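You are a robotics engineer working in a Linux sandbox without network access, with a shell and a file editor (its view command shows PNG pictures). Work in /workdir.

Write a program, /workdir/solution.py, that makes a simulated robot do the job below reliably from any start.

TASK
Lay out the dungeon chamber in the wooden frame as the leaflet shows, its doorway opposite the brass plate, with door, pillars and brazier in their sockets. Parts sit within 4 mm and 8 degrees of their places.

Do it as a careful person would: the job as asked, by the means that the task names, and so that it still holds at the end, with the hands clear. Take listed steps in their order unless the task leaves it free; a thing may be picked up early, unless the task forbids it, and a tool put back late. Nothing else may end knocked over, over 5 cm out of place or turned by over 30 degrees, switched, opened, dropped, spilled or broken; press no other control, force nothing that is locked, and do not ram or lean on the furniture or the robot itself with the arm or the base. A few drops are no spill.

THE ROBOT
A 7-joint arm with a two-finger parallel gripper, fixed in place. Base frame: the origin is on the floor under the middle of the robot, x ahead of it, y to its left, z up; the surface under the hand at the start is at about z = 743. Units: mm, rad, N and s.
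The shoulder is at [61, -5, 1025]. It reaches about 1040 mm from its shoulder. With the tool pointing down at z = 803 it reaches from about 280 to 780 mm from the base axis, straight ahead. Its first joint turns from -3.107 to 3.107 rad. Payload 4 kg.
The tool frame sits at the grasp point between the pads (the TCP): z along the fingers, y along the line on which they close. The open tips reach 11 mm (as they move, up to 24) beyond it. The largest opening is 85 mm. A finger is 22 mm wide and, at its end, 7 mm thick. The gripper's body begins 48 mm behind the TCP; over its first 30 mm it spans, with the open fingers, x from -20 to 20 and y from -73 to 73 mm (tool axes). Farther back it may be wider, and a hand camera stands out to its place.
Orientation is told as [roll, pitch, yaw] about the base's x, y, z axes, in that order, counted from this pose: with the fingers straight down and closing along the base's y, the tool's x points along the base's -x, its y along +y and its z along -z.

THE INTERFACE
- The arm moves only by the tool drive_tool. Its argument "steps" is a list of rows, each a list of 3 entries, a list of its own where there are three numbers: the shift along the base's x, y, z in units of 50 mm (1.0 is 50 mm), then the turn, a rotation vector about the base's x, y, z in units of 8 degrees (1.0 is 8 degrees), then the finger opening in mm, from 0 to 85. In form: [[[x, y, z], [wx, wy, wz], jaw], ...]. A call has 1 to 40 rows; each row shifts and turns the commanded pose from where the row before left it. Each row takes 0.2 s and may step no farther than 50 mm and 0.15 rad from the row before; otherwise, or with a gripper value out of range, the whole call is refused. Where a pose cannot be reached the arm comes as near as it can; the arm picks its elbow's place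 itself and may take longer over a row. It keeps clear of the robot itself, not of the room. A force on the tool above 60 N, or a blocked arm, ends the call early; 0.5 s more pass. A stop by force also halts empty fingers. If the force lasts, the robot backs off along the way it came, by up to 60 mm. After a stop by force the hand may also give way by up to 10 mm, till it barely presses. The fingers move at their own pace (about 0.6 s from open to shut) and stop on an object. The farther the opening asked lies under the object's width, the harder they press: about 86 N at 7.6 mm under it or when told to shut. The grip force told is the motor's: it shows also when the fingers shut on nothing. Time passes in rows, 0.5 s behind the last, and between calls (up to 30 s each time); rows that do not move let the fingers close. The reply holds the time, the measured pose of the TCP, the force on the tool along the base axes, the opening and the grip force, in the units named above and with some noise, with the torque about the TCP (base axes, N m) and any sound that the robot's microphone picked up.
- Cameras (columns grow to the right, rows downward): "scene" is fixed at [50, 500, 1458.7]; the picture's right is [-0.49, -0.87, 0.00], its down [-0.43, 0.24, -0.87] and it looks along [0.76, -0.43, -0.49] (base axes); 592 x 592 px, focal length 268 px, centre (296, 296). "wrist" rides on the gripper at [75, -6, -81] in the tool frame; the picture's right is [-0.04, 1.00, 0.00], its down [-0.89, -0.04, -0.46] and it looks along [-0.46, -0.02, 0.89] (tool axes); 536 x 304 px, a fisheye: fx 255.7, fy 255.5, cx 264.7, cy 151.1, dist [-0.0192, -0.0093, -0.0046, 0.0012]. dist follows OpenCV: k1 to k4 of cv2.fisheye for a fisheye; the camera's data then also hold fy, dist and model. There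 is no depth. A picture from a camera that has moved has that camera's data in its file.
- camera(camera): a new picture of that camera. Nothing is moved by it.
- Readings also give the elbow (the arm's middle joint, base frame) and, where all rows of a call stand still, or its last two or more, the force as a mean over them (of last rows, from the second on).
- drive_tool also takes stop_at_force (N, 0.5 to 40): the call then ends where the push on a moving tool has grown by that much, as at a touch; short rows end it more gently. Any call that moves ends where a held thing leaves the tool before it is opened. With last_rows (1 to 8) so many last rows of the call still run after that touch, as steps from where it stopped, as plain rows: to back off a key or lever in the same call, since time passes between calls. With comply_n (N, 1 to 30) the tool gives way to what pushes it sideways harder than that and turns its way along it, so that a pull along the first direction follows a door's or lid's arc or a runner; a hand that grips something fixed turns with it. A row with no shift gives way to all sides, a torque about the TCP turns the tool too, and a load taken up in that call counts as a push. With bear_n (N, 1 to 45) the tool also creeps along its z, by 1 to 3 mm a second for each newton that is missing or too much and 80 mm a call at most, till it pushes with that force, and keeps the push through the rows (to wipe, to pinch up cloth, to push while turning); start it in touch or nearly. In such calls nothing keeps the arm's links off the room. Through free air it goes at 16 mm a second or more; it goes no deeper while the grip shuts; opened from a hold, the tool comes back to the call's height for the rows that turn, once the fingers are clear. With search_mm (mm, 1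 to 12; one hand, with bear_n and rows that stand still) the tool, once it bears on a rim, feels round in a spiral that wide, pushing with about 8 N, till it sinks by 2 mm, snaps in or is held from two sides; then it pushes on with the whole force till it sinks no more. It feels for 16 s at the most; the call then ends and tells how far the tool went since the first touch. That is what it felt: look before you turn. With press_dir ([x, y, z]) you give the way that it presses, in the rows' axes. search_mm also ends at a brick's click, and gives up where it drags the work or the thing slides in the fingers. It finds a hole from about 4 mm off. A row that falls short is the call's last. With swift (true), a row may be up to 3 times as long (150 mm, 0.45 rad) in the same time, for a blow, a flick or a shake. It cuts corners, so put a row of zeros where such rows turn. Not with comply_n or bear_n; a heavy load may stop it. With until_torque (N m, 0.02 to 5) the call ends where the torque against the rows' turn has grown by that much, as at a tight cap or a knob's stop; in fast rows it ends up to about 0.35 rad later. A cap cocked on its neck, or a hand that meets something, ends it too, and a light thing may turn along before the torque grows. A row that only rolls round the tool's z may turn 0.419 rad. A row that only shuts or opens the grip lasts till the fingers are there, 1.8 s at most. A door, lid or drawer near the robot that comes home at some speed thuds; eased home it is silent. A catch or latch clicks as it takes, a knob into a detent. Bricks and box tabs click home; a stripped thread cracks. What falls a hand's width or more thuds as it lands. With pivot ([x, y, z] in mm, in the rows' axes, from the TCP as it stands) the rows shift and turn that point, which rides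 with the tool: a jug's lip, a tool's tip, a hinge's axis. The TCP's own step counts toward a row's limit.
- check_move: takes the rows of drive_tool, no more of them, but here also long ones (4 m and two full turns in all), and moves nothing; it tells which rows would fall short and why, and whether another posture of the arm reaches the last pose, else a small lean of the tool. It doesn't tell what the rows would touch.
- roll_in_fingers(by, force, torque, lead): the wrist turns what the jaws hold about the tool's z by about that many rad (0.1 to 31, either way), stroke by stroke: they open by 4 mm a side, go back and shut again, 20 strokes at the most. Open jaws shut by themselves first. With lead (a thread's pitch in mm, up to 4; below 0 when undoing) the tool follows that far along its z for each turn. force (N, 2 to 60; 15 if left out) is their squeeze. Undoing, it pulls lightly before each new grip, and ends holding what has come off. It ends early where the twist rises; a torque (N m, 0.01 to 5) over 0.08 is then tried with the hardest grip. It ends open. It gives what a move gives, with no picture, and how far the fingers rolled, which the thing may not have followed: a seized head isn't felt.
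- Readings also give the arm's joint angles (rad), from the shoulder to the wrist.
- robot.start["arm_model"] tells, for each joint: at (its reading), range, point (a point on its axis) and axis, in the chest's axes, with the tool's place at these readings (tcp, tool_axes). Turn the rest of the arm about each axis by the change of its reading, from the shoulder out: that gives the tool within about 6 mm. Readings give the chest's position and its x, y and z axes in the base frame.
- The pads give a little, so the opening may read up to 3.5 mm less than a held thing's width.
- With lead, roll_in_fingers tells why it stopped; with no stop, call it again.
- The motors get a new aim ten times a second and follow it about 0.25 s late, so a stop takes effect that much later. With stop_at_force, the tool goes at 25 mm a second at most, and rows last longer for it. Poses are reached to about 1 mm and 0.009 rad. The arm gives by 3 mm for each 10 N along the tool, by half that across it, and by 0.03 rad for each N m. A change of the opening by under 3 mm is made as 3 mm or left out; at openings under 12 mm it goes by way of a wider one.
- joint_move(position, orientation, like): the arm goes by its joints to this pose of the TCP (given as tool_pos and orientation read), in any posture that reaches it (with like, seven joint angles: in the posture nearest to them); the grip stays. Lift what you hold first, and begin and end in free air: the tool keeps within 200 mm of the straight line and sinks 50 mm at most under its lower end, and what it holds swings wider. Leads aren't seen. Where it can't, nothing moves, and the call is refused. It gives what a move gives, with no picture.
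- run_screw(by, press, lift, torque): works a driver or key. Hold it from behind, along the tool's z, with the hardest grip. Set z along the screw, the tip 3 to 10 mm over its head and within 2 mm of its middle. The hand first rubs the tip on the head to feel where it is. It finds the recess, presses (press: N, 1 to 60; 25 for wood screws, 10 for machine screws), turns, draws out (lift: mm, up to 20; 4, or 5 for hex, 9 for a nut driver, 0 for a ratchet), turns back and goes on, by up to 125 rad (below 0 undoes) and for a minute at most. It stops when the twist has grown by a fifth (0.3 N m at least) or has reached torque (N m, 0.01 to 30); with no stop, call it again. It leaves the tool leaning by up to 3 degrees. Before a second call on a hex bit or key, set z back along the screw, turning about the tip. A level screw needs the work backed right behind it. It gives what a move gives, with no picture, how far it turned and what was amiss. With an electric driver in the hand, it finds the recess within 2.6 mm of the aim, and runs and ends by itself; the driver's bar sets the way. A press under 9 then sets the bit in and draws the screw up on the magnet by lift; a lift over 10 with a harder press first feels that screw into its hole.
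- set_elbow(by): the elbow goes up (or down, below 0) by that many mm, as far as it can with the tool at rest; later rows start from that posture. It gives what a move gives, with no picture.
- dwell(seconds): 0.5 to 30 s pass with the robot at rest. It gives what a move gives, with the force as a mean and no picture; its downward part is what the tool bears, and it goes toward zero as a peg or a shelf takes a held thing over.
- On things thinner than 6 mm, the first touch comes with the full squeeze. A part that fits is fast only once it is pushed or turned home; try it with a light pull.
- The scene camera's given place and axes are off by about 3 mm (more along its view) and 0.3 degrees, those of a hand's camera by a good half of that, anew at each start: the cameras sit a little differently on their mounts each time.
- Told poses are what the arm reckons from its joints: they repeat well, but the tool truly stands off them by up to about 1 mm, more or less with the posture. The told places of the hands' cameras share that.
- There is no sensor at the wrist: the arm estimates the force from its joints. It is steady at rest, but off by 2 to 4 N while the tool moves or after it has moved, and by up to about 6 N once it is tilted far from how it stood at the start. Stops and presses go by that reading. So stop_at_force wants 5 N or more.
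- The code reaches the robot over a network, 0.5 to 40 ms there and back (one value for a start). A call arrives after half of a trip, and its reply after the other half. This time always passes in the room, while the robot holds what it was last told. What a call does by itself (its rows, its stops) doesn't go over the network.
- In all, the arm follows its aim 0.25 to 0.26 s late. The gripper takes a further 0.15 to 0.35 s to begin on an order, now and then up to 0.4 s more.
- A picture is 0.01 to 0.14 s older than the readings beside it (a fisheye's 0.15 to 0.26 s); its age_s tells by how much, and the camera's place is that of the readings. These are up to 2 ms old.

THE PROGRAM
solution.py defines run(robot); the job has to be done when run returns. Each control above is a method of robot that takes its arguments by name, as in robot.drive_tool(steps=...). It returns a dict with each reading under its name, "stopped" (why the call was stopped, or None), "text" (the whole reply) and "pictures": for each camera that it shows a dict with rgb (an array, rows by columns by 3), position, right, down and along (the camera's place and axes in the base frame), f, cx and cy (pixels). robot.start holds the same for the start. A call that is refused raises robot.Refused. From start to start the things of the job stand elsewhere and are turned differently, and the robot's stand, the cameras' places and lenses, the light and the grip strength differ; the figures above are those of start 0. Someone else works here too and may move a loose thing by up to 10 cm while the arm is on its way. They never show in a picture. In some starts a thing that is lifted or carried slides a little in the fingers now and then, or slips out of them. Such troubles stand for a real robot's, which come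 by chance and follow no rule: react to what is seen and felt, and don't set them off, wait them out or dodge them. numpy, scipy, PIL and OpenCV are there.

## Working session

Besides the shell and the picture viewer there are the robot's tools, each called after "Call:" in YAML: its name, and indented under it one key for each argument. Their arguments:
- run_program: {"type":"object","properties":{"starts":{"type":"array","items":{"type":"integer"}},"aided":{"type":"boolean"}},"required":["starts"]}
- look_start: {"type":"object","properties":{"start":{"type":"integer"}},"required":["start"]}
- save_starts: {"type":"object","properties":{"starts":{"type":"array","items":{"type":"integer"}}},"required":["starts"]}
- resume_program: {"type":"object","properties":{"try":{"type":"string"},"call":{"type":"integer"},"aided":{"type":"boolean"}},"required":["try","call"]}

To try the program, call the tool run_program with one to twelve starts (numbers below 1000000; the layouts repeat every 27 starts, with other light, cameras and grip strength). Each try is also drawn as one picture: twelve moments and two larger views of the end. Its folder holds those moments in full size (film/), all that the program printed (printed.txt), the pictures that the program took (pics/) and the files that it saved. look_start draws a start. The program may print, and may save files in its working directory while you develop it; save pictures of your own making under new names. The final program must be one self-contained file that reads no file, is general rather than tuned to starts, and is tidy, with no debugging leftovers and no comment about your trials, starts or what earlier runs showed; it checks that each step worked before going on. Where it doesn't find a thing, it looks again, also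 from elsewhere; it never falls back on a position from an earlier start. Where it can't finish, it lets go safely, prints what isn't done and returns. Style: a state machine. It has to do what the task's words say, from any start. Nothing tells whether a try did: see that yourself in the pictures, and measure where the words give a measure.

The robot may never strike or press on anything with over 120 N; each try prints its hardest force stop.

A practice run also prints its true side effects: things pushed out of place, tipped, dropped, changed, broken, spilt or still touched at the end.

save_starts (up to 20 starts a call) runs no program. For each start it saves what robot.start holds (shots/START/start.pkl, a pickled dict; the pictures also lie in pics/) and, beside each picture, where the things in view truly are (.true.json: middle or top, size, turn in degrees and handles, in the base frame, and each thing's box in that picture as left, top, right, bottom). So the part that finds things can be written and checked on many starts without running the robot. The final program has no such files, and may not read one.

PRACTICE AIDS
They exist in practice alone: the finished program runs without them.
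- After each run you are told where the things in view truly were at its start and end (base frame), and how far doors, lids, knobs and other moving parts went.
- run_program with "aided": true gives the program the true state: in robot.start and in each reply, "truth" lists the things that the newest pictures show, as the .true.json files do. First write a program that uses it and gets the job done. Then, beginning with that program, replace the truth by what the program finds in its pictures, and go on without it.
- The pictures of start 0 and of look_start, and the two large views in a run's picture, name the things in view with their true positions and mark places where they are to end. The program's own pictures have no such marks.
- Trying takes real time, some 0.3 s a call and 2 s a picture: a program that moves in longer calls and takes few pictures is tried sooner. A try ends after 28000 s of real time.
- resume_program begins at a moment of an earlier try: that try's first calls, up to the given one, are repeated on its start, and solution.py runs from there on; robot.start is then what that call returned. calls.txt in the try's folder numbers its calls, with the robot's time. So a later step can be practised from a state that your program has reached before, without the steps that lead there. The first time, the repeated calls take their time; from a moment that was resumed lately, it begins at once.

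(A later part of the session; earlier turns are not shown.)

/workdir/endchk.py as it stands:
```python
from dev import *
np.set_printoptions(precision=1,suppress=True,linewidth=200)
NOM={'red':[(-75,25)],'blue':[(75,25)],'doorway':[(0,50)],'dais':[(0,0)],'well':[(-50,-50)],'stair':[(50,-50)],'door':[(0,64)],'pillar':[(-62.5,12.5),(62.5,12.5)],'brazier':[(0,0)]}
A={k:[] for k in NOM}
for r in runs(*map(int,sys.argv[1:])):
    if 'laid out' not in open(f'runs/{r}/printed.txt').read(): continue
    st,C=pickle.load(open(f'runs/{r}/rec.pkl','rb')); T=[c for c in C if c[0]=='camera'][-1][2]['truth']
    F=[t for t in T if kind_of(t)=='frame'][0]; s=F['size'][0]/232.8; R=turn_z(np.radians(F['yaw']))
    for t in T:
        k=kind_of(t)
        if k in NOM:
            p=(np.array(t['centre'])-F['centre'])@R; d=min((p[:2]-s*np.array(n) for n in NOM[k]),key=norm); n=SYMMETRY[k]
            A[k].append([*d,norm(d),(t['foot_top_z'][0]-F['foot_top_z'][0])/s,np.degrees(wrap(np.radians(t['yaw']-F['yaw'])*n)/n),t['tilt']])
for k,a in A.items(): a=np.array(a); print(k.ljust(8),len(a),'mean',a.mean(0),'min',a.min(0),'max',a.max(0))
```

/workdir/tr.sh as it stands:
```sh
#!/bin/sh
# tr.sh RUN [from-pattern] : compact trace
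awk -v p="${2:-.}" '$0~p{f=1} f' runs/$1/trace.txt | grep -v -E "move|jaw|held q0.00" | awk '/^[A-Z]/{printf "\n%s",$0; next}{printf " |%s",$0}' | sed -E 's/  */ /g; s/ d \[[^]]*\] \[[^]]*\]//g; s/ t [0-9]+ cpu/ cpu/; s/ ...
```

Call:
run_program:
  starts: [228,229,230,231,232,233,234,235,236,237,238,239]
  aided: true

```text
start 228: the program ran to its end; ended at 520 s after 259 calls; force stops 0; side effects: none; picture: runs/052_start228/film.png
truly, at the start (base frame, mm): terrain frame middle [639.0, 209.0, 743.0], turned -101.0 degrees; red banner tile middle [470.0, 308.0, 756.0], turned 38.0 degrees; blue banner tile middle [588.0, -62.0, 756.0], turned -75.0 degrees; doorway tile middle [672.0, 493.0, 756.0], turned 5.0 degrees; dais tile middle [475.0, 491.0, 746.0], turned 43.0 degrees; well tile middle [495.0, 21.0, 756.0], turned 2.0 degrees; stair tile middle [739.0, 18.0, 756.0], turned 133.0 degrees; arched door middle [558.0, 418.0, 762.0], turned 97.0 degrees; stone pillar middle [857.0, -39.0, 761.0], turned -93.0 degrees; stone pillar middle [573.0, 523.0, 761.0], turned -62.0 degrees; brazier middle [712.0, -47.0, 756.0], turned -65.0 degrees
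truly, at the end (base frame, mm): terrain frame middle [639.0, 209.0, 743.0], turned -101.0 degrees; red banner tile middle [678.0, 278.0, 768.0], turned -101.0 degrees; blue banner tile middle [650.0, 131.0, 768.0], turned -101.0 degrees; doorway tile middle [688.0, 199.0, 768.0], turned -101.0 degrees; dais tile middle [640.0, 210.0, 758.0], turned 79.0 degrees; well tile middle [600.0, 267.0, 768.0], turned -101.0 degrees; stair tile middle [582.0, 171.0, 768.0], turned -101.0 degrees; arched door middle [702.0, 196.0, 778.0], turned 79.0 degrees; stone pillar middle [640.0, 145.0, 777.0], turned -11.0 degrees; stone pillar middle [663.0, 268.0, 777.0], turned -10.0 degrees; brazier middle [640.0, 210.0, 788.0], turned -100.0 degrees; leaflet middle [918.0, 325.0, 858.0], turned -78.0 degrees
The chamber is laid out.
{'approach': 12, 'blocked': 1, 'search': 1} cpu 116

start 229: the program ran to its end; ended at 456 s after 246 calls; force stops 0; side effects: none; picture: runs/052_start229/film.png
truly, at the start (base frame, mm): terrain frame middle [661.0, -42.0, 758.0], turned -85.0 degrees; red banner tile middle [590.0, 216.0, 771.0], turned 159.0 degrees; blue banner tile middle [509.0, -176.0, 771.0], turned 91.0 degrees; doorway tile middle [714.0, -237.0, 771.0], turned -96.0 degrees; dais tile middle [673.0, 280.0, 762.0], turned -31.0 degrees; well tile middle [794.0, 154.0, 771.0], turned -7.0 degrees; stair tile middle [526.0, -325.0, 771.0], turned 180.0 degrees; arched door middle [755.0, 318.0, 778.0], turned -83.0 degrees; stone pillar middle [691.0, -314.0, 777.0], turned -114.0 degrees; stone pillar middle [526.0, -419.0, 777.0], turned -66.0 degrees; brazier middle [650.0, 212.0, 771.0], turned -106.0 degrees
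truly, at the end (base frame, mm): terrain frame middle [661.0, -42.0, 758.0], turned -85.0 degrees; red banner tile middle [680.0, 35.0, 783.0], turned -85.0 degrees; blue banner tile middle [692.0, -114.0, 783.0], turned -85.0 degrees; doorway tile middle [711.0, -38.0, 783.0], turned -85.0 degrees; dais tile middle [661.0, -42.0, 774.0], turned -85.0 degrees; well tile middle [607.0, 4.0, 783.0], turned -85.0 degrees; stair tile middle [616.0, -95.0, 783.0], turned -85.0 degrees; arched door middle [724.0, -37.0, 793.0], turned 95.0 degrees; stone pillar middle [679.0, -102.0, 792.0], turned -175.0 degrees; stone pillar middle [669.0, 22.0, 792.0], turned -85.0 degrees; brazier middle [661.0, -42.0, 804.0], turned -85.0 degrees; leaflet middle [920.0, -201.0, 885.0], turned -97.0 degrees
The chamber is laid out.
{'approach': 11} cpu 90

start 230: the program ran to its end; ended at 612 s after 302 calls; force stops 0; side effects: none; picture: runs/052_start230/film.png
truly, at the start (base frame, mm): terrain frame middle [590.0, 1.0, 746.0], turned -98.0 degrees; red banner tile middle [778.0, 66.0, 760.0], turned -96.0 degrees; blue banner tile middle [725.0, -193.0, 760.0], turned -11.0 degrees; doorway tile middle [535.0, -290.0, 760.0], turned 169.0 degrees; dais tile middle [599.0, 334.0, 750.0], turned 9.0 degrees; well tile middle [553.0, 200.0, 760.0], turned -93.0 degrees; stair tile middle [551.0, -198.0, 760.0], turned -25.0 degrees; arched door middle [674.0, -374.0, 766.0], turned -12.0 degrees; stone pillar middle [704.0, 327.0, 765.0], turned -100.0 degrees; stone pillar middle [757.0, -348.0, 765.0], turned -91.0 degrees; brazier middle [704.0, 204.0, 760.0], turned -137.0 degrees
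truly, at the end (base frame, mm): terrain frame middle [591.0, -1.0, 746.0], turned -99.0 degrees; red banner tile middle [629.0, 71.0, 772.0], turned -99.0 degrees; blue banner tile middle [604.0, -81.0, 772.0], turned -99.0 degrees; doorway tile middle [642.0, -10.0, 772.0], turned -99.0 degrees; dais tile middle [592.0, -1.0, 762.0], turned 81.0 degrees; well tile middle [549.0, 58.0, 772.0], turned -99.0 degrees; stair tile middle [532.0, -42.0, 772.0], turned -99.0 degrees; arched door middle [656.0, -12.0, 783.0], turned -99.0 degrees; stone pillar middle [594.0, -67.0, 782.0], turned -9.0 degrees; stone pillar middle [615.0, 60.0, 782.0], turned -9.0 degrees; brazier middle [592.0, -2.0, 793.0], turned 170.0 degrees; leaflet middle [985.0, 9.0, 880.0], turned -94.0 degrees
The chamber is laid out.
{'approach': 12, 'search': 2, 'blocked': 1, 'miss': 7, 'put_aside': 1, 'inspect': 2} cpu 189

start 231: the program ran to its end; ended at 448 s after 248 calls; force stops 0; side effects: none; picture: runs/052_start231/film.png
truly, at the start (base frame, mm): terrain frame middle [631.0, 76.0, 758.0], turned -85.0 degrees; red banner tile middle [645.0, 254.0, 772.0], turned -84.0 degrees; blue banner tile middle [742.0, -120.0, 772.0], turned -4.0 degrees; doorway tile middle [532.0, -192.0, 772.0], turned -178.0 degrees; dais tile middle [469.0, 451.0, 762.0], turned 30.0 degrees; well tile middle [534.0, -94.0, 772.0], turned -31.0 degrees; stair tile middle [513.0, 280.0, 772.0], turned -89.0 degrees; arched door middle [628.0, -242.0, 779.0], turned 162.0 degrees; stone pillar middle [587.0, 327.0, 778.0], turned -135.0 degrees; stone pillar middle [787.0, 405.0, 778.0], turned -119.0 degrees; brazier middle [651.0, -203.0, 772.0], turned -103.0 degrees
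truly, at the end (base frame, mm): terrain frame middle [631.0, 76.0, 758.0], turned -85.0 degrees; red banner tile middle [651.0, 157.0, 784.0], turned -85.0 degrees; blue banner tile middle [664.0, 0.0, 784.0], turned -85.0 degrees; doorway tile middle [683.0, 81.0, 784.0], turned -85.0 degrees; dais tile middle [632.0, 77.0, 774.0], turned 95.0 degrees; well tile middle [574.0, 124.0, 784.0], turned -85.0 degrees; stair tile middle [584.0, 20.0, 784.0], turned -85.0 degrees; arched door middle [698.0, 82.0, 795.0], turned -85.0 degrees; stone pillar middle [651.0, 12.0, 794.0], turned 95.0 degrees; stone pillar middle [639.0, 143.0, 794.0], turned -85.0 degrees; brazier middle [632.0, 78.0, 806.0], turned -85.0 degrees; leaflet middle [913.0, -11.0, 891.0], turned -94.0 degrees
The chamber is laid out.
{'straighten': 2, 'approach': 11} cpu 90

start 232: the program ran to its end; ended at 449 s after 245 calls; force stops 0; side effects: none; picture: runs/052_start232/film.png
truly, at the start (base frame, mm): terrain frame middle [585.0, -54.0, 740.0], turned -100.0 degrees; red banner tile middle [761.0, 13.0, 753.0], turned -114.0 degrees; blue banner tile middle [446.0, -318.0, 753.0], turned -129.0 degrees; doorway tile middle [684.0, -215.0, 753.0], turned -139.0 degrees; dais tile middle [613.0, 283.0, 743.0], turned -5.0 degrees; well tile middle [559.0, -220.0, 753.0], turned -17.0 degrees; stair tile middle [562.0, 179.0, 753.0], turned -122.0 degrees; arched door middle [753.0, 135.0, 759.0], turned -92.0 degrees; stone pillar middle [681.0, -374.0, 758.0], turned -125.0 degrees; stone pillar middle [625.0, -355.0, 758.0], turned -117.0 degrees; brazier middle [884.0, 245.0, 753.0], turned -89.0 degrees
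truly, at the end (base frame, mm): terrain frame middle [585.0, -54.0, 740.0], turned -100.0 degrees; red banner tile middle [621.0, 13.0, 764.0], turned -100.0 degrees; blue banner tile middle [597.0, -130.0, 764.0], turned -100.0 degrees; doorway tile middle [633.0, -62.0, 764.0], turned -100.0 degrees; dais tile middle [586.0, -54.0, 755.0], turned 80.0 degrees; well tile middle [545.0, 2.0, 764.0], turned -100.0 degrees; stair tile middle [529.0, -93.0, 764.0], turned -100.0 degrees; arched door middle [647.0, -64.0, 774.0], turned -99.0 degrees; stone pillar middle [608.0, 3.0, 773.0], turned -10.0 degrees; stone pillar middle [587.0, -116.0, 773.0], turned 170.0 degrees; brazier middle [586.0, -54.0, 785.0], turned -101.0 degrees; leaflet middle [978.0, -155.0, 854.0], turned -104.0 degrees
The chamber is laid out.
{'straighten': 2, 'approach': 11} cpu 92

start 233: the program ran to its end; ended at 603 s after 285 calls; force stops 1, the hardest at 60 N; side effects: none; picture: runs/052_start233/film.png
truly, at the start (base frame, mm): terrain frame middle [615.0, 250.0, 759.0], turned -74.0 degrees; red banner tile middle [704.0, 503.0, 773.0], turned -42.0 degrees; blue banner tile middle [525.0, -4.0, 773.0], turned -92.0 degrees; doorway tile middle [816.0, 149.0, 773.0], turned -69.0 degrees; dais tile middle [400.0, 506.0, 763.0], turned -16.0 degrees; well tile middle [624.0, 73.0, 773.0], turned 25.0 degrees; stair tile middle [436.0, 363.0, 773.0], turned -93.0 degrees; arched door middle [744.0, -4.0, 779.0], turned 40.0 degrees; stone pillar middle [679.0, -8.0, 778.0], turned -28.0 degrees; stone pillar middle [579.0, 596.0, 778.0], turned -60.0 degrees; brazier middle [611.0, 436.0, 773.0], turned -124.0 degrees
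truly, at the end (base frame, mm): terrain frame middle [615.0, 250.0, 759.0], turned -74.0 degrees; red banner tile middle [620.0, 332.0, 785.0], turned -74.0 degrees; blue banner tile middle [662.0, 183.0, 785.0], turned -74.0 degrees; doorway tile middle [666.0, 264.0, 785.0], turned -74.0 degrees; dais tile middle [616.0, 251.0, 775.0], turned 106.0 degrees; well tile middle [552.0, 286.0, 785.0], turned -74.0 degrees; stair tile middle [581.0, 187.0, 785.0], turned -74.0 degrees; arched door middle [680.0, 268.0, 796.0], turned 106.0 degrees; stone pillar middle [611.0, 317.0, 795.0], turned 106.0 degrees; stone pillar middle [646.0, 192.0, 795.0], turned 16.0 degrees; brazier middle [617.0, 251.0, 806.0], turned -164.0 degrees; leaflet middle [979.0, 258.0, 891.0], turned -78.0 degrees
The chamber is laid out.
{'approach': 13, 'lost': 2, 'search': 2, 'inspect': 3} cpu 190

start 234: the program ran to its end; ended at 501 s after 262 calls; force stops 0; side effects: none; picture: runs/052_start234/film.png
truly, at the start (base frame, mm): terrain frame middle [681.0, 78.0, 743.0], turned -93.0 degrees; red banner tile middle [622.0, -193.0, 755.0], turned -9.0 degrees; blue banner tile middle [483.0, -160.0, 755.0], turned -118.0 degrees; doorway tile middle [801.0, 298.0, 755.0], turned -155.0 degrees; dais tile middle [531.0, 339.0, 746.0], turned 20.0 degrees; well tile middle [509.0, 219.0, 755.0], turned 84.0 degrees; stair tile middle [475.0, -63.0, 755.0], turned 147.0 degrees; arched door middle [718.0, 404.0, 761.0], turned -98.0 degrees; stone pillar middle [746.0, -230.0, 760.0], turned -82.0 degrees; stone pillar middle [717.0, -318.0, 760.0], turned -55.0 degrees; brazier middle [676.0, 370.0, 755.0], turned -137.0 degrees
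truly, at the end (base frame, mm): terrain frame middle [681.0, 78.0, 743.0], turned -93.0 degrees; red banner tile middle [709.0, 146.0, 766.0], turned -93.0 degrees; blue banner tile middle [701.0, 7.0, 766.0], turned -93.0 degrees; doorway tile middle [728.0, 75.0, 766.0], turned -93.0 degrees; dais tile middle [682.0, 78.0, 757.0], turned 87.0 degrees; well tile middle [637.0, 127.0, 766.0], turned -93.0 degrees; stair tile middle [633.0, 35.0, 766.0], turned -93.0 degrees; arched door middle [741.0, 74.0, 775.0], turned -93.0 degrees; stone pillar middle [690.0, 19.0, 774.0], turned -3.0 degrees; stone pillar middle [697.0, 135.0, 774.0], turned 87.0 degrees; brazier middle [682.0, 78.0, 785.0], turned 177.0 degrees; leaflet middle [964.0, 11.0, 871.0], turned -84.0 degrees
The chamber is laid out.
{'approach': 12, 'lost': 1, 'search': 1, 'inspect': 2} cpu 98

start 235: the program ran to its end; ended at 470 s after 256 calls; force stops 0; side effects: none; picture: runs/052_start235/film.png
truly, at the start (base frame, mm): terrain frame middle [551.0, 102.0, 744.0], turned -87.0 degrees; red banner tile middle [476.0, 334.0, 758.0], turned -9.0 degrees; blue banner tile middle [671.0, 363.0, 758.0], turned -88.0 degrees; doorway tile middle [526.0, -100.0, 758.0], turned 6.0 degrees; dais tile middle [503.0, 499.0, 748.0], turned -39.0 degrees; well tile middle [727.0, -49.0, 758.0], turned -60.0 degrees; stair tile middle [602.0, -181.0, 758.0], turned -141.0 degrees; arched door middle [554.0, -266.0, 765.0], turned 74.0 degrees; stone pillar middle [579.0, 266.0, 764.0], turned -81.0 degrees; stone pillar middle [734.0, 461.0, 764.0], turned -97.0 degrees; brazier middle [704.0, -226.0, 758.0], turned -122.0 degrees
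truly, at the end (base frame, mm): terrain frame middle [551.0, 102.0, 744.0], turned -87.0 degrees; red banner tile middle [574.0, 182.0, 770.0], turned -87.0 degrees; blue banner tile middle [582.0, 25.0, 770.0], turned -87.0 degrees; doorway tile middle [604.0, 104.0, 770.0], turned -87.0 degrees; dais tile middle [552.0, 103.0, 761.0], turned 93.0 degrees; well tile middle [497.0, 152.0, 770.0], turned -87.0 degrees; stair tile middle [503.0, 49.0, 770.0], turned -87.0 degrees; arched door middle [619.0, 105.0, 781.0], turned 93.0 degrees; stone pillar middle [562.0, 168.0, 780.0], turned 3.0 degrees; stone pillar middle [569.0, 38.0, 780.0], turned 2.0 degrees; brazier middle [553.0, 103.0, 792.0], turned -86.0 degrees; leaflet middle [908.0, 85.0, 872.0], turned -93.0 degrees
The chamber is laid out.
{'approach': 12, 'blocked': 1, 'search': 1} cpu 96

start 236: the program ran to its end; ended at 535 s after 284 calls; force stops 0; side effects: none; picture: runs/052_start236/film.png
truly, at the start (base frame, mm): terrain frame middle [655.0, -11.0, 754.0], turned -147.0 degrees; red banner tile middle [775.0, 191.0, 766.0], turned -102.0 degrees; blue banner tile middle [487.0, -290.0, 766.0], turned -126.0 degrees; doorway tile middle [659.0, -233.0, 766.0], turned -103.0 degrees; dais tile middle [649.0, 307.0, 757.0], turned -31.0 degrees; well tile middle [534.0, -206.0, 766.0], turned 7.0 degrees; stair tile middle [463.0, 159.0, 766.0], turned -54.0 degrees; arched door middle [608.0, 160.0, 773.0], turned -93.0 degrees; stone pillar middle [609.0, -320.0, 772.0], turned -82.0 degrees; stone pillar middle [661.0, -462.0, 772.0], turned -149.0 degrees; brazier middle [560.0, 160.0, 766.0], turned -145.0 degrees
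truly, at the end (base frame, mm): terrain frame middle [655.0, -11.0, 754.0], turned -147.0 degrees; red banner tile middle [730.0, 9.0, 778.0], turned -147.0 degrees; blue banner tile middle [608.0, -71.0, 778.0], turned -147.0 degrees; doorway tile middle [683.0, -52.0, 778.0], turned -147.0 degrees; dais tile middle [656.0, -11.0, 769.0], turned 33.0 degrees; well tile middle [670.0, 56.0, 778.0], turned -147.0 degrees; stair tile middle [588.0, 3.0, 778.0], turned -147.0 degrees; arched door middle [690.0, -63.0, 788.0], turned -146.0 degrees; stone pillar middle [714.0, 12.0, 787.0], turned -57.0 degrees; stone pillar middle [611.0, -55.0, 787.0], turned 33.0 degrees; brazier middle [656.0, -11.0, 799.0], turned -148.0 degrees; leaflet middle [918.0, -188.0, 886.0], turned -104.0 degrees
The chamber is laid out.
{'approach': 11, 'miss': 7, 'put_aside': 1, 'inspect': 2} cpu 115

start 237: the program ran to its end; ended at 513 s after 274 calls; force stops 0; side effects: none; picture: runs/052_start237/film.png
truly, at the start (base frame, mm): terrain frame middle [704.0, -32.0, 744.0], turned -107.0 degrees; red banner tile middle [869.0, 136.0, 758.0], turned -105.0 degrees; blue banner tile middle [481.0, -314.0, 758.0], turned -116.0 degrees; doorway tile middle [638.0, -248.0, 758.0], turned -139.0 degrees; dais tile middle [611.0, 334.0, 748.0], turned -46.0 degrees; well tile middle [506.0, -220.0, 758.0], turned -12.0 degrees; stair tile middle [574.0, 175.0, 758.0], turned -84.0 degrees; arched door middle [588.0, -414.0, 764.0], turned 5.0 degrees; stone pillar middle [578.0, -331.0, 763.0], turned -134.0 degrees; stone pillar middle [831.0, 207.0, 763.0], turned -98.0 degrees; brazier middle [708.0, 165.0, 758.0], turned -131.0 degrees
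truly, at the end (base frame, mm): terrain frame middle [626.0, -34.0, 744.0], turned -107.0 degrees; red banner tile middle [673.0, 32.0, 770.0], turned -107.0 degrees; blue banner tile middle [629.0, -116.0, 770.0], turned -107.0 degrees; doorway tile middle [675.0, -50.0, 770.0], turned -107.0 degrees; dais tile middle [627.0, -34.0, 760.0], turned 73.0 degrees; well tile middle [591.0, 30.0, 770.0], turned -107.0 degrees; stair tile middle [563.0, -69.0, 770.0], turned -107.0 degrees; arched door middle [689.0, -54.0, 781.0], turned 73.0 degrees; stone pillar middle [658.0, 24.0, 780.0], turned -107.0 degrees; stone pillar middle [620.0, -100.0, 780.0], turned -17.0 degrees; brazier middle [627.0, -34.0, 791.0], turned 163.0 degrees; leaflet middle [906.0, -196.0, 871.0], turned -102.0 degrees
The chamber is laid out.
{'approach': 12, 'put_aside': 1, 'inspect': 2, 'blocked': 1, 'search': 1} cpu 102

start 238: the program ran to its end; ended at 456 s after 244 calls; force stops 0; side effects: none; picture: runs/052_start238/film.png
truly, at the start (base frame, mm): terrain frame middle [665.0, -6.0, 752.0], turned -105.0 degrees; red banner tile middle [506.0, -170.0, 766.0], turned 117.0 degrees; blue banner tile middle [580.0, -299.0, 766.0], turned -107.0 degrees; doorway tile middle [629.0, 245.0, 766.0], turned -114.0 degrees; dais tile middle [608.0, 375.0, 756.0], turned -25.0 degrees; well tile middle [785.0, 206.0, 766.0], turned 174.0 degrees; stair tile middle [695.0, -229.0, 766.0], turned -128.0 degrees; arched door middle [795.0, 275.0, 773.0], turned -99.0 degrees; stone pillar middle [662.0, -363.0, 772.0], turned -126.0 degrees; stone pillar middle [459.0, -355.0, 772.0], turned -108.0 degrees; brazier middle [692.0, 225.0, 766.0], turned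 -106.0 degrees
truly, at the end (base frame, mm): terrain frame middle [665.0, -6.0, 752.0], turned -105.0 degrees; red banner tile middle [713.0, 64.0, 779.0], turned -105.0 degrees; blue banner tile middle [670.0, -90.0, 779.0], turned -105.0 degrees; doorway tile middle [717.0, -20.0, 779.0], turned -105.0 degrees; dais tile middle [666.0, -6.0, 769.0], turned 74.0 degrees; well tile middle [628.0, 60.0, 779.0], turned -105.0 degrees; stair tile middle [600.0, -42.0, 779.0], turned -106.0 degrees; arched door middle [731.0, -24.0, 790.0], turned -105.0 degrees; stone pillar middle [696.0, 54.0, 789.0], turned -15.0 degrees; stone pillar middle [661.0, -75.0, 789.0], turned -16.0 degrees; brazier middle [666.0, -5.0, 801.0], turned -106.0 degrees; leaflet middle [990.0, 56.0, 877.0], turned -89.0 degrees
The chamber is laid out.
{'approach': 11} cpu 95

start 239: the program ran to its end; ended at 598 s after 299 calls; force stops 0; side effects: none; picture: runs/052_start239/film.png
truly, at the start (base frame, mm): terrain frame middle [554.0, 240.0, 747.0], turned -109.0 degrees; red banner tile middle [658.0, 474.0, 759.0], turned -87.0 degrees; blue banner tile middle [496.0, 0.0, 759.0], turned -63.0 degrees; doorway tile middle [827.0, 51.0, 759.0], turned -93.0 degrees; dais tile middle [499.0, 575.0, 750.0], turned 40.0 degrees; well tile middle [449.0, 408.0, 759.0], turned 59.0 degrees; stair tile middle [631.0, 10.0, 759.0], turned -168.0 degrees; arched door middle [711.0, -17.0, 765.0], turned 63.0 degrees; stone pillar middle [542.0, 418.0, 764.0], turned -61.0 degrees; stone pillar middle [601.0, -186.0, 764.0], turned -75.0 degrees; brazier middle [590.0, 417.0, 759.0], turned -67.0 degrees
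truly, at the end (base frame, mm): terrain frame middle [555.0, 240.0, 747.0], turned -109.0 degrees; red banner tile middle [600.0, 299.0, 770.0], turned -109.0 degrees; blue banner tile middle [553.0, 166.0, 770.0], turned -109.0 degrees; doorway tile middle [599.0, 225.0, 770.0], turned -109.0 degrees; dais tile middle [556.0, 241.0, 761.0], turned 71.0 degrees; well tile middle [526.0, 301.0, 770.0], turned -109.0 degrees; stair tile middle [495.0, 212.0, 770.0], turned -109.0 degrees; arched door middle [612.0, 221.0, 780.0], turned 71.0 degrees; stone pillar middle [585.0, 292.0, 779.0], turned -19.0 degrees; stone pillar middle [546.0, 181.0, 779.0], turned -109.0 degrees; brazier middle [556.0, 241.0, 790.0], turned -20.0 degrees; leaflet middle [951.0, 271.0, 876.0], turned -76.0 degrees
The chamber is laid out.
{'approach': 13, 'lost': 1, 'search': 2, 'search_table': 1, 'inspect': 2} cpu 161
```

```bash
cd /workdir && python3 endchk.py 52; grep -n -B14 -A8 '!! stop' runs/052_start233/trace.txt | cut -c1-220 | head -80
```

```text
red      12 mean [-0.4  0.7  1.1 11.9  0.   0. ] min [-1.3 -0.5  0.1 11.1  0.   0. ] max [ 0.6  1.9  2.  12.7  0.   0. ]
blue     12 mean [ 0.3  0.4  0.9 11.9  0.   0. ] min [-1.  -1.2  0.3 11.1  0.   0. ] max [ 0.7  1.2  1.3 12.7  0.   0. ]
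doorway  12 mean [ 0.2  0.6  1.  11.9  0.   0. ] min [-1.2 -0.3  0.4 11.1  0.   0. ] max [ 1.   1.8  1.9 12.7  0.   0. ]
dais     12 mean [-0.6  0.9  1.1 11.9 -0.1  0. ] min [-1.3  0.   0.  11.1 -1.   0. ] max [ 0.   1.2  1.4 12.7  0.   0. ]
well     12 mean [-0.6 -0.   0.9 11.9  0.   0. ] min [-1.4 -0.9  0.1 11.1  0.   0. ] max [ 0.4  0.7  1.5 12.7  0.   0. ]
stair    12 mean [-0.7  0.3  1.1 11.9 -0.1  0. ] min [-1.6 -0.8  0.4 11.1 -1.   0. ] max [ 0.6  1.3  2.  12.7  0.   0. ]
door     12 mean [ 0.2  0.7  1.  15.9  0.2  0. ] min [-1.   0.1  0.5 15.2  0.   0. ] max [ 0.9  2.   2.1 16.6  1.   0. ]
pillar   24 mean [-0.1  0.8  1.2 15.9 -0.   0. ] min [-1.6 -1.   0.4 15.2 -1.   0. ] max [ 1.6  1.8  2.4 16.6  1.   0. ]
brazier  12 mean [-0.6  1.   1.4 32.8 -0.2  0. ] min [-1.9  0.   0.  32.1 -1.   0. ] max [ 0.8  2.2  2.2 33.8  1.   0. ]
49-     see red banner tile True q0.81 d [ 0.6 -0.1 -0. ] [0.2 0.2 0.1] err [-0.8  1.3  0.3] yaw -0.2 tilt 0/0
50-NEXT_STEP [red banner tile] call 50 t 120 cpu 58
51-PLAN [blue banner tile] call 50 t 120 cpu 58
52-     cost 0.0 width 10.0 hold [19.5  5.1 38.8] stopover None q [-0.   0.7  0.   1.8  0.   0.7  0. ] tilt 0
53-APPROACH [blue banner tile] call 50 t 120 cpu 58
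54-     see blue banner tile True q0.69 d [ 0.7  0.3 -0.1] [-0.  -0.   0.4] err [-0.   1.1 -0.4] yaw -0.5 tilt 0/0
55-TAKE [blue banner tile] call 53 t 124 cpu 59
56-     move 6.0 True  off [ 0.1  0.4 -1. ] F [0.6 1.  1.8]
57-     see blue banner tile True q0.77 d [-0.6  0.2  0. ] [ 0.   0.1 -0.3] err [-0.7  0.9 -0.4] yaw -0.3 tilt 0/0
58-     jaw 3.0 -> 10.5 35.9
59-CARRY [blue banner tile] call 56 t 131 cpu 59
60-AIM [blue banner tile] call 58 t 135 cpu 59
61-     held q0.76/0.77 d [ 0.  -0.5 -0. ] [ 0.2  0.1 -0. ] err [-0.1  1.1  0. ] yaw -0.2 tilt 0/0
62-     see frame True q0.72 d [0.2 0.3 0.5] [0.1 0.  0.1] err [-0.2  0.6  0.2] yaw -0.3 tilt 0/0
63:   !! stop 60 stopped in row 3: the force on the tool passed its limit at 60 N (the readings are from after the stop); the commanded pose is now the measured one 
64-     move 6.0 False stopped off [ 0.2 -1.  15.8] F [-0.5 -0.2 -0.3]
65-     move 6.0 True  off [ 0.3  0.  -0.5] F [-1.3  0.   0.7]
66-LOST [blue banner tile] call 61 t 140 cpu 59
67-SEARCH [blue banner tile] call 62 t 142 cpu 59
68-     see blue banner tile True q0.48  err [-0.   0.2 -1.2] yaw -0.0 tilt 1/0
69-     see well tile True q0.75 d [-0.3 -0.2  0.8] [0.  0.1 0.1] err [-0.7  1.1  0.2] yaw -0.6 tilt 0/0
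70-     see frame True q0.64 d [0.2 0.4 0.1] [ 0.   0.  -0.1] err [-0.   1.   0.1] yaw -0.2 tilt 0/0
71-     see red banner tile True q0.74 d [-0.2 -0.1 -0. ] [ 0.  -0.   0.4] err [-0.3  1.3 -0.3] yaw -0.7 tilt 0/0
--
189-LET_GO [dais tile] call 146 t 325 cpu 128
190-CHECK [dais tile] call 148 t 328 cpu 128
191-     see frame True q0.65 d [-0.3  0.6 -0. ] [ 0.2  0.  -0.2] err [-0.1  0.2  0.2] yaw -0.2 tilt 0/0
192-     see dais tile True q0.76 d [ 0.  -1.3  0.8] [ 0.   0.3 -0.1] err [-0.8 -0.9 -1.1] yaw -0.2 tilt 0/0
193-NEXT_STEP [dais tile] call 149 t 328 cpu 128
194-PLAN [well tile] call 149 t 328 cpu 128
195-     cost 0.0 width 10.0 hold [-45.1   0.   38.8] stopover None q [0.1 0.8 0.  1.5 0.  0.8 1.9] tilt 0
196-APPROACH [well tile] call 149 t 328 cpu 128
197-     see well tile True q0.82 d [-1.  -0.1  0.4] [ 0.   0.  -0.1] err [-0.4  0.2 -0.2] yaw -0.5 tilt 0/0
198-TAKE [well tile] call 152 t 331 cpu 129
199-     move 6.0 True  off [-0.2  0.3 -0.4] F [0.3 1.4 0.1]
200-     see well tile True q0.85 d [-0.6 -0.5 -0.1] [0.  0.1 0. ] err [-0.6 -0.6 -0.1] yaw -0.5 tilt 0/0
201-     jaw 3.0 -> 10.5 36.7
202-CARRY [well tile] call 155 t 338 cpu 129
203:   !! stop 156 stopped in row 7: the held thing left the tool; the commanded pose is now the measured one 
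204-     move  False stopped off [ 0.3 -0.3  0.4] F [0.  0.9 0. ]
205-LOST [well tile] call 156 t 340 cpu 129
206-SEARCH [well tile] call 156 t 340 cpu 129
207-     see well tile True q0.66  err [-0.5  0.5 -0.8] yaw -0.5 tilt 0/0
208-     see door True q0.76 d [ 0.  -0.6 -0. ] [-0.  -0.   0.6] err [-1.3 -1.   0.1] yaw -0.8 tilt 0/0
209-     see left pillar True q0.51 d [ 0.  -0.3  0.1] [ 0.  -0.  -0.4] err [-0.7 -0.1  0. ] yaw 0.5 tilt 0/0
210-PLAN [well tile] call 162 t 350 cpu 138
211-     cost 0.0 width 10.0 hold [-45.1   0.   38.8] stopover None q [0.1 0.8 0.  1.5 0.  0.8 2.1] tilt 0
```

```bash
cd /workdir && for s in 230 236; do echo == $s; ./tr.sh 052_start$s . 230 | grep -B22 -A3 '^PUT_ASIDE' | cut -c1-230; done
```

```text
== 230
CHECK [stair tile] call 166 cpu 144 | see frame True q0.64 err [-0.5 0.2 0.4] yaw 0.1 tilt 0/0 | see stair tile True q0.80 err [-1.1 0.2 -0.7] yaw 0.4 tilt 0/0
NEXT_STEP [stair tile] call 167 cpu 144
PLAN [door] call 167 cpu 144 | cost 2.9 width 9.9 hold [ 0.5 0. 49. ] stopover None q [-0.6 1.1 0. 0.8 -0.1 1.1 0.4] tilt 0
APPROACH [door] call 167 cpu 145 | see door True q0.60 err [-0.8 1.1 -0. ] yaw 0.6 tilt 0/0
TAKE [door] call 170 cpu 145 | see door True q0.66 err [1.7 0.1 0. ] yaw 1.1 tilt 0/0
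CARRY [door] call 173 cpu 145
AIM [door] call 175 cpu 145 | see frame True q0.60 err [0.1 0.1 0.5] yaw -0.0 tilt 0/0 | see doorway tile True q0.74 err [-0.8 1. -0.2] yaw 0.4 tilt 0/0
AIM [door] call 177 cpu 148 | see frame True q0.53 err [ 0. -1. 0.7] yaw -0.1 tilt 0/0 | see doorway tile True q0.72 err [-1.3 -0.5 0. ] yaw 0.2 tilt 0/0
LOWER [door] call 178 cpu 151 | offset [-1.2 -0.4 5.1] F [-0.1 3.3 0.3]
PRESS [door] call 180 cpu 151 | offset [ 0.2 -0.2 15.4] F [ 0.6 2.7 -3.1] misses [-1.2 -0.4 5.1]
LOWER [door] call 182 cpu 151 | offset [-1.2 0.1 5.2] F [1. 3.4 0.1] misses [-1.2 -0.4 5.1]
PRESS [door] call 184 cpu 151 | offset [ 0.3 -0.2 15.9] F [ 0.4 2.4 -2. ] misses [-1.2 0.1 5.2]
LOWER [door] call 186 cpu 151 | offset [-0.5 0.8 5.2] F [ 0.2 2.8 -0.9] misses [-1.2 0.1 5.2]
PRESS [door] call 188 cpu 151 | offset [ 1.1 0. 15.6] F [ 1. 2.6 -3. ] misses [-0.5 0.8 5.2]
LOWER [door] call 190 cpu 151 | offset [-0.4 -0.2 5. ] F [0.9 3.1 0.9] misses [-0.5 0.8 5.2]
PRESS [door] call 192 cpu 151 | offset [ 1.2 -0.2 16.1] F [-0.3 2.3 -1.7] misses [-0.4 -0.2 5. ]
LOWER [door] call 194 cpu 151 | offset [0.8 0.4 5.2] F [ 0.8 3.1 -0.2] misses [-0.4 -0.2 5. ]
PRESS [door] call 196 cpu 151 | offset [ 2.1 -0. 15.3] F [ 0.2 1.8 -2.5] misses [0.8 0.4 5.2]
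LOWER [door] call 198 cpu 151 | offset [ 0.7 -1.6 4.8] F [0.7 0.6 0.8] misses [0.8 0.4 5.2]
PRESS [door] call 200 cpu 151 | offset [ 1.1 -1.5 16.1] F [-0.1 1.2 -1.4] misses [ 0.7 -1.6 4.8]
LOWER [door] call 202 cpu 151 | offset [ 0.7 -0.7 5. ] F [-0.6 1.6 1.1] misses [ 0.7 -1.6 4.8]
PRESS [door] call 204 cpu 151 | offset [ 1.2 -0.5 16.3] F [-0.2 0.9 -2.2] misses [ 0.7 -0.7 5. ]
PUT_ASIDE [door] call 206 cpu 151
CARRY [door] call 207 cpu 151
AIM [door] call 208 cpu 151
AIM [door] call 210 cpu 151
== 236
CHECK [left pillar] call 183 cpu 80 | see frame True q0.58 err [ 0.6 -0.2 -0. ] yaw 0.1 tilt 0/0 | see left pillar True q0.68 err [0.5 0.9 0.9] yaw -0.0 tilt 1/0
NEXT_STEP [left pillar] call 184 cpu 82
PLAN [right pillar] call 184 cpu 82 | cost 5.7 width 17.3 hold [ 0. 1.5 56.2] stopover None q [-0.6 1.2 0. 0.7 0.1 1. -0.5] tilt 0
APPROACH [right pillar] call 184 cpu 82 | see right pillar True q0.54 err [ 0.5 -0.1 -0.3] yaw 1.1 tilt 0/0
TAKE [right pillar] call 187 cpu 82 | see right pillar True q0.72 err [ 0.1 -0.4 -0.4] yaw 0.0 tilt 0/0
CARRY [right pillar] call 190 cpu 82
AIM [right pillar] call 192 cpu 82 | held q0.56/0.62 err [1.9 0.9 0.7] yaw -0.2 tilt 4/1 | see frame True q0.60 err [ 1.5 0.5 -0.1] yaw 0.1 tilt 0/0 | see blue banner tile True q0.73 err [0.8 0. 0.3] yaw 0.2 tilt 0/0
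AIM [right pillar] call 194 cpu 83 | held q0.58/0.58 err [ 2.3 1.3 -0.3] yaw 0.3 tilt 0/4 | see frame True q0.65 err [ 1.5 0. -0.3] yaw 0.3 tilt 0/0 | see blue banner tile True q0.72 err [ 0.9 -0.4 0.2] yaw -0.1 tilt 0/0
LOWER [right pillar] call 195 cpu 84 | offset [-0.2 -0.1 4.2] F [-0.2 1. 0.5]
PRESS [right pillar] call 197 cpu 84 | offset [ 0.6 0.1 16.1] F [ 0.7 0.1 -3. ] misses [-0.2 -0.1 4.2]
LOWER [right pillar] call 199 cpu 84 | offset [-0.3 -0. 4.3] F [-0.4 1.3 -1.6] misses [-0.2 -0.1 4.2]
PRESS [right pillar] call 201 cpu 84 | offset [ 0.7 0.5 15.4] F [-0.7 -0.3 -0.4] misses [-0.3 -0. 4.3]
LOWER [right pillar] call 203 cpu 84 | offset [ 1.1 -0.2 4.5] F [1.2 1.1 0. ] misses [-0.3 -0. 4.3]
PRESS [right pillar] call 205 cpu 84 | offset [ 1.6 0.3 17.1] F [-0.6 -0.7 -1.2] misses [ 1.1 -0.2 4.5]
LOWER [right pillar] call 207 cpu 84 | offset [0.2 1.8 5.5] F [ 0.4 -0.2 0.9] misses [ 1.1 -0.2 4.5]
PRESS [right pillar] call 209 cpu 84 | offset [ 0.4 1.7 17.8] F [ 1.2 0.7 -1.7] misses [0.2 1.8 5.5]
LOWER [right pillar] call 211 cpu 84 | offset [-0.6 -1.6 4.3] F [-1.1 -0.2 -0.5] misses [0.2 1.8 5.5]
PRESS [right pillar] call 213 cpu 84 | offset [-0.1 -2. 16. ] F [-0.9 1.1 -2.5] misses [-0.6 -1.6 4.3]
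LOWER [right pillar] call 215 cpu 84 | offset [-1.8 0.9 4.8] F [-0.4 1.6 -0.5] misses [-0.6 -1.6 4.3]
PRESS [right pillar] call 217 cpu 84 | offset [-1.7 0.5 15.7] F [ 0.7 1.2 -0.8] misses [-1.8 0.9 4.8]
LOWER [right pillar] call 219 cpu 84 | offset [ 0.9 -1.5 4.5] F [-1.1 0.5 -0.2] misses [-1.8 0.9 4.8]
PRESS [right pillar] call 221 cpu 84 | offset [ 1.3 -1.7 16.4] F [-1.5 1. -1. ] misses [ 0.9 -1.5 4.5]
PUT_ASIDE [right pillar] call 223 cpu 84
CARRY [right pillar] call 224 cpu 84
AIM [right pillar] call 225 cpu 84 | held q0.61/0.67 err [ 0.1 -0.7 -0.6] yaw 0.2 tilt 5/5
AIM [right pillar] call 227 cpu 85 | held q0.59/0.59 err [-0.1 -0.3 -1. ] yaw -0.0 tilt 0/0
```

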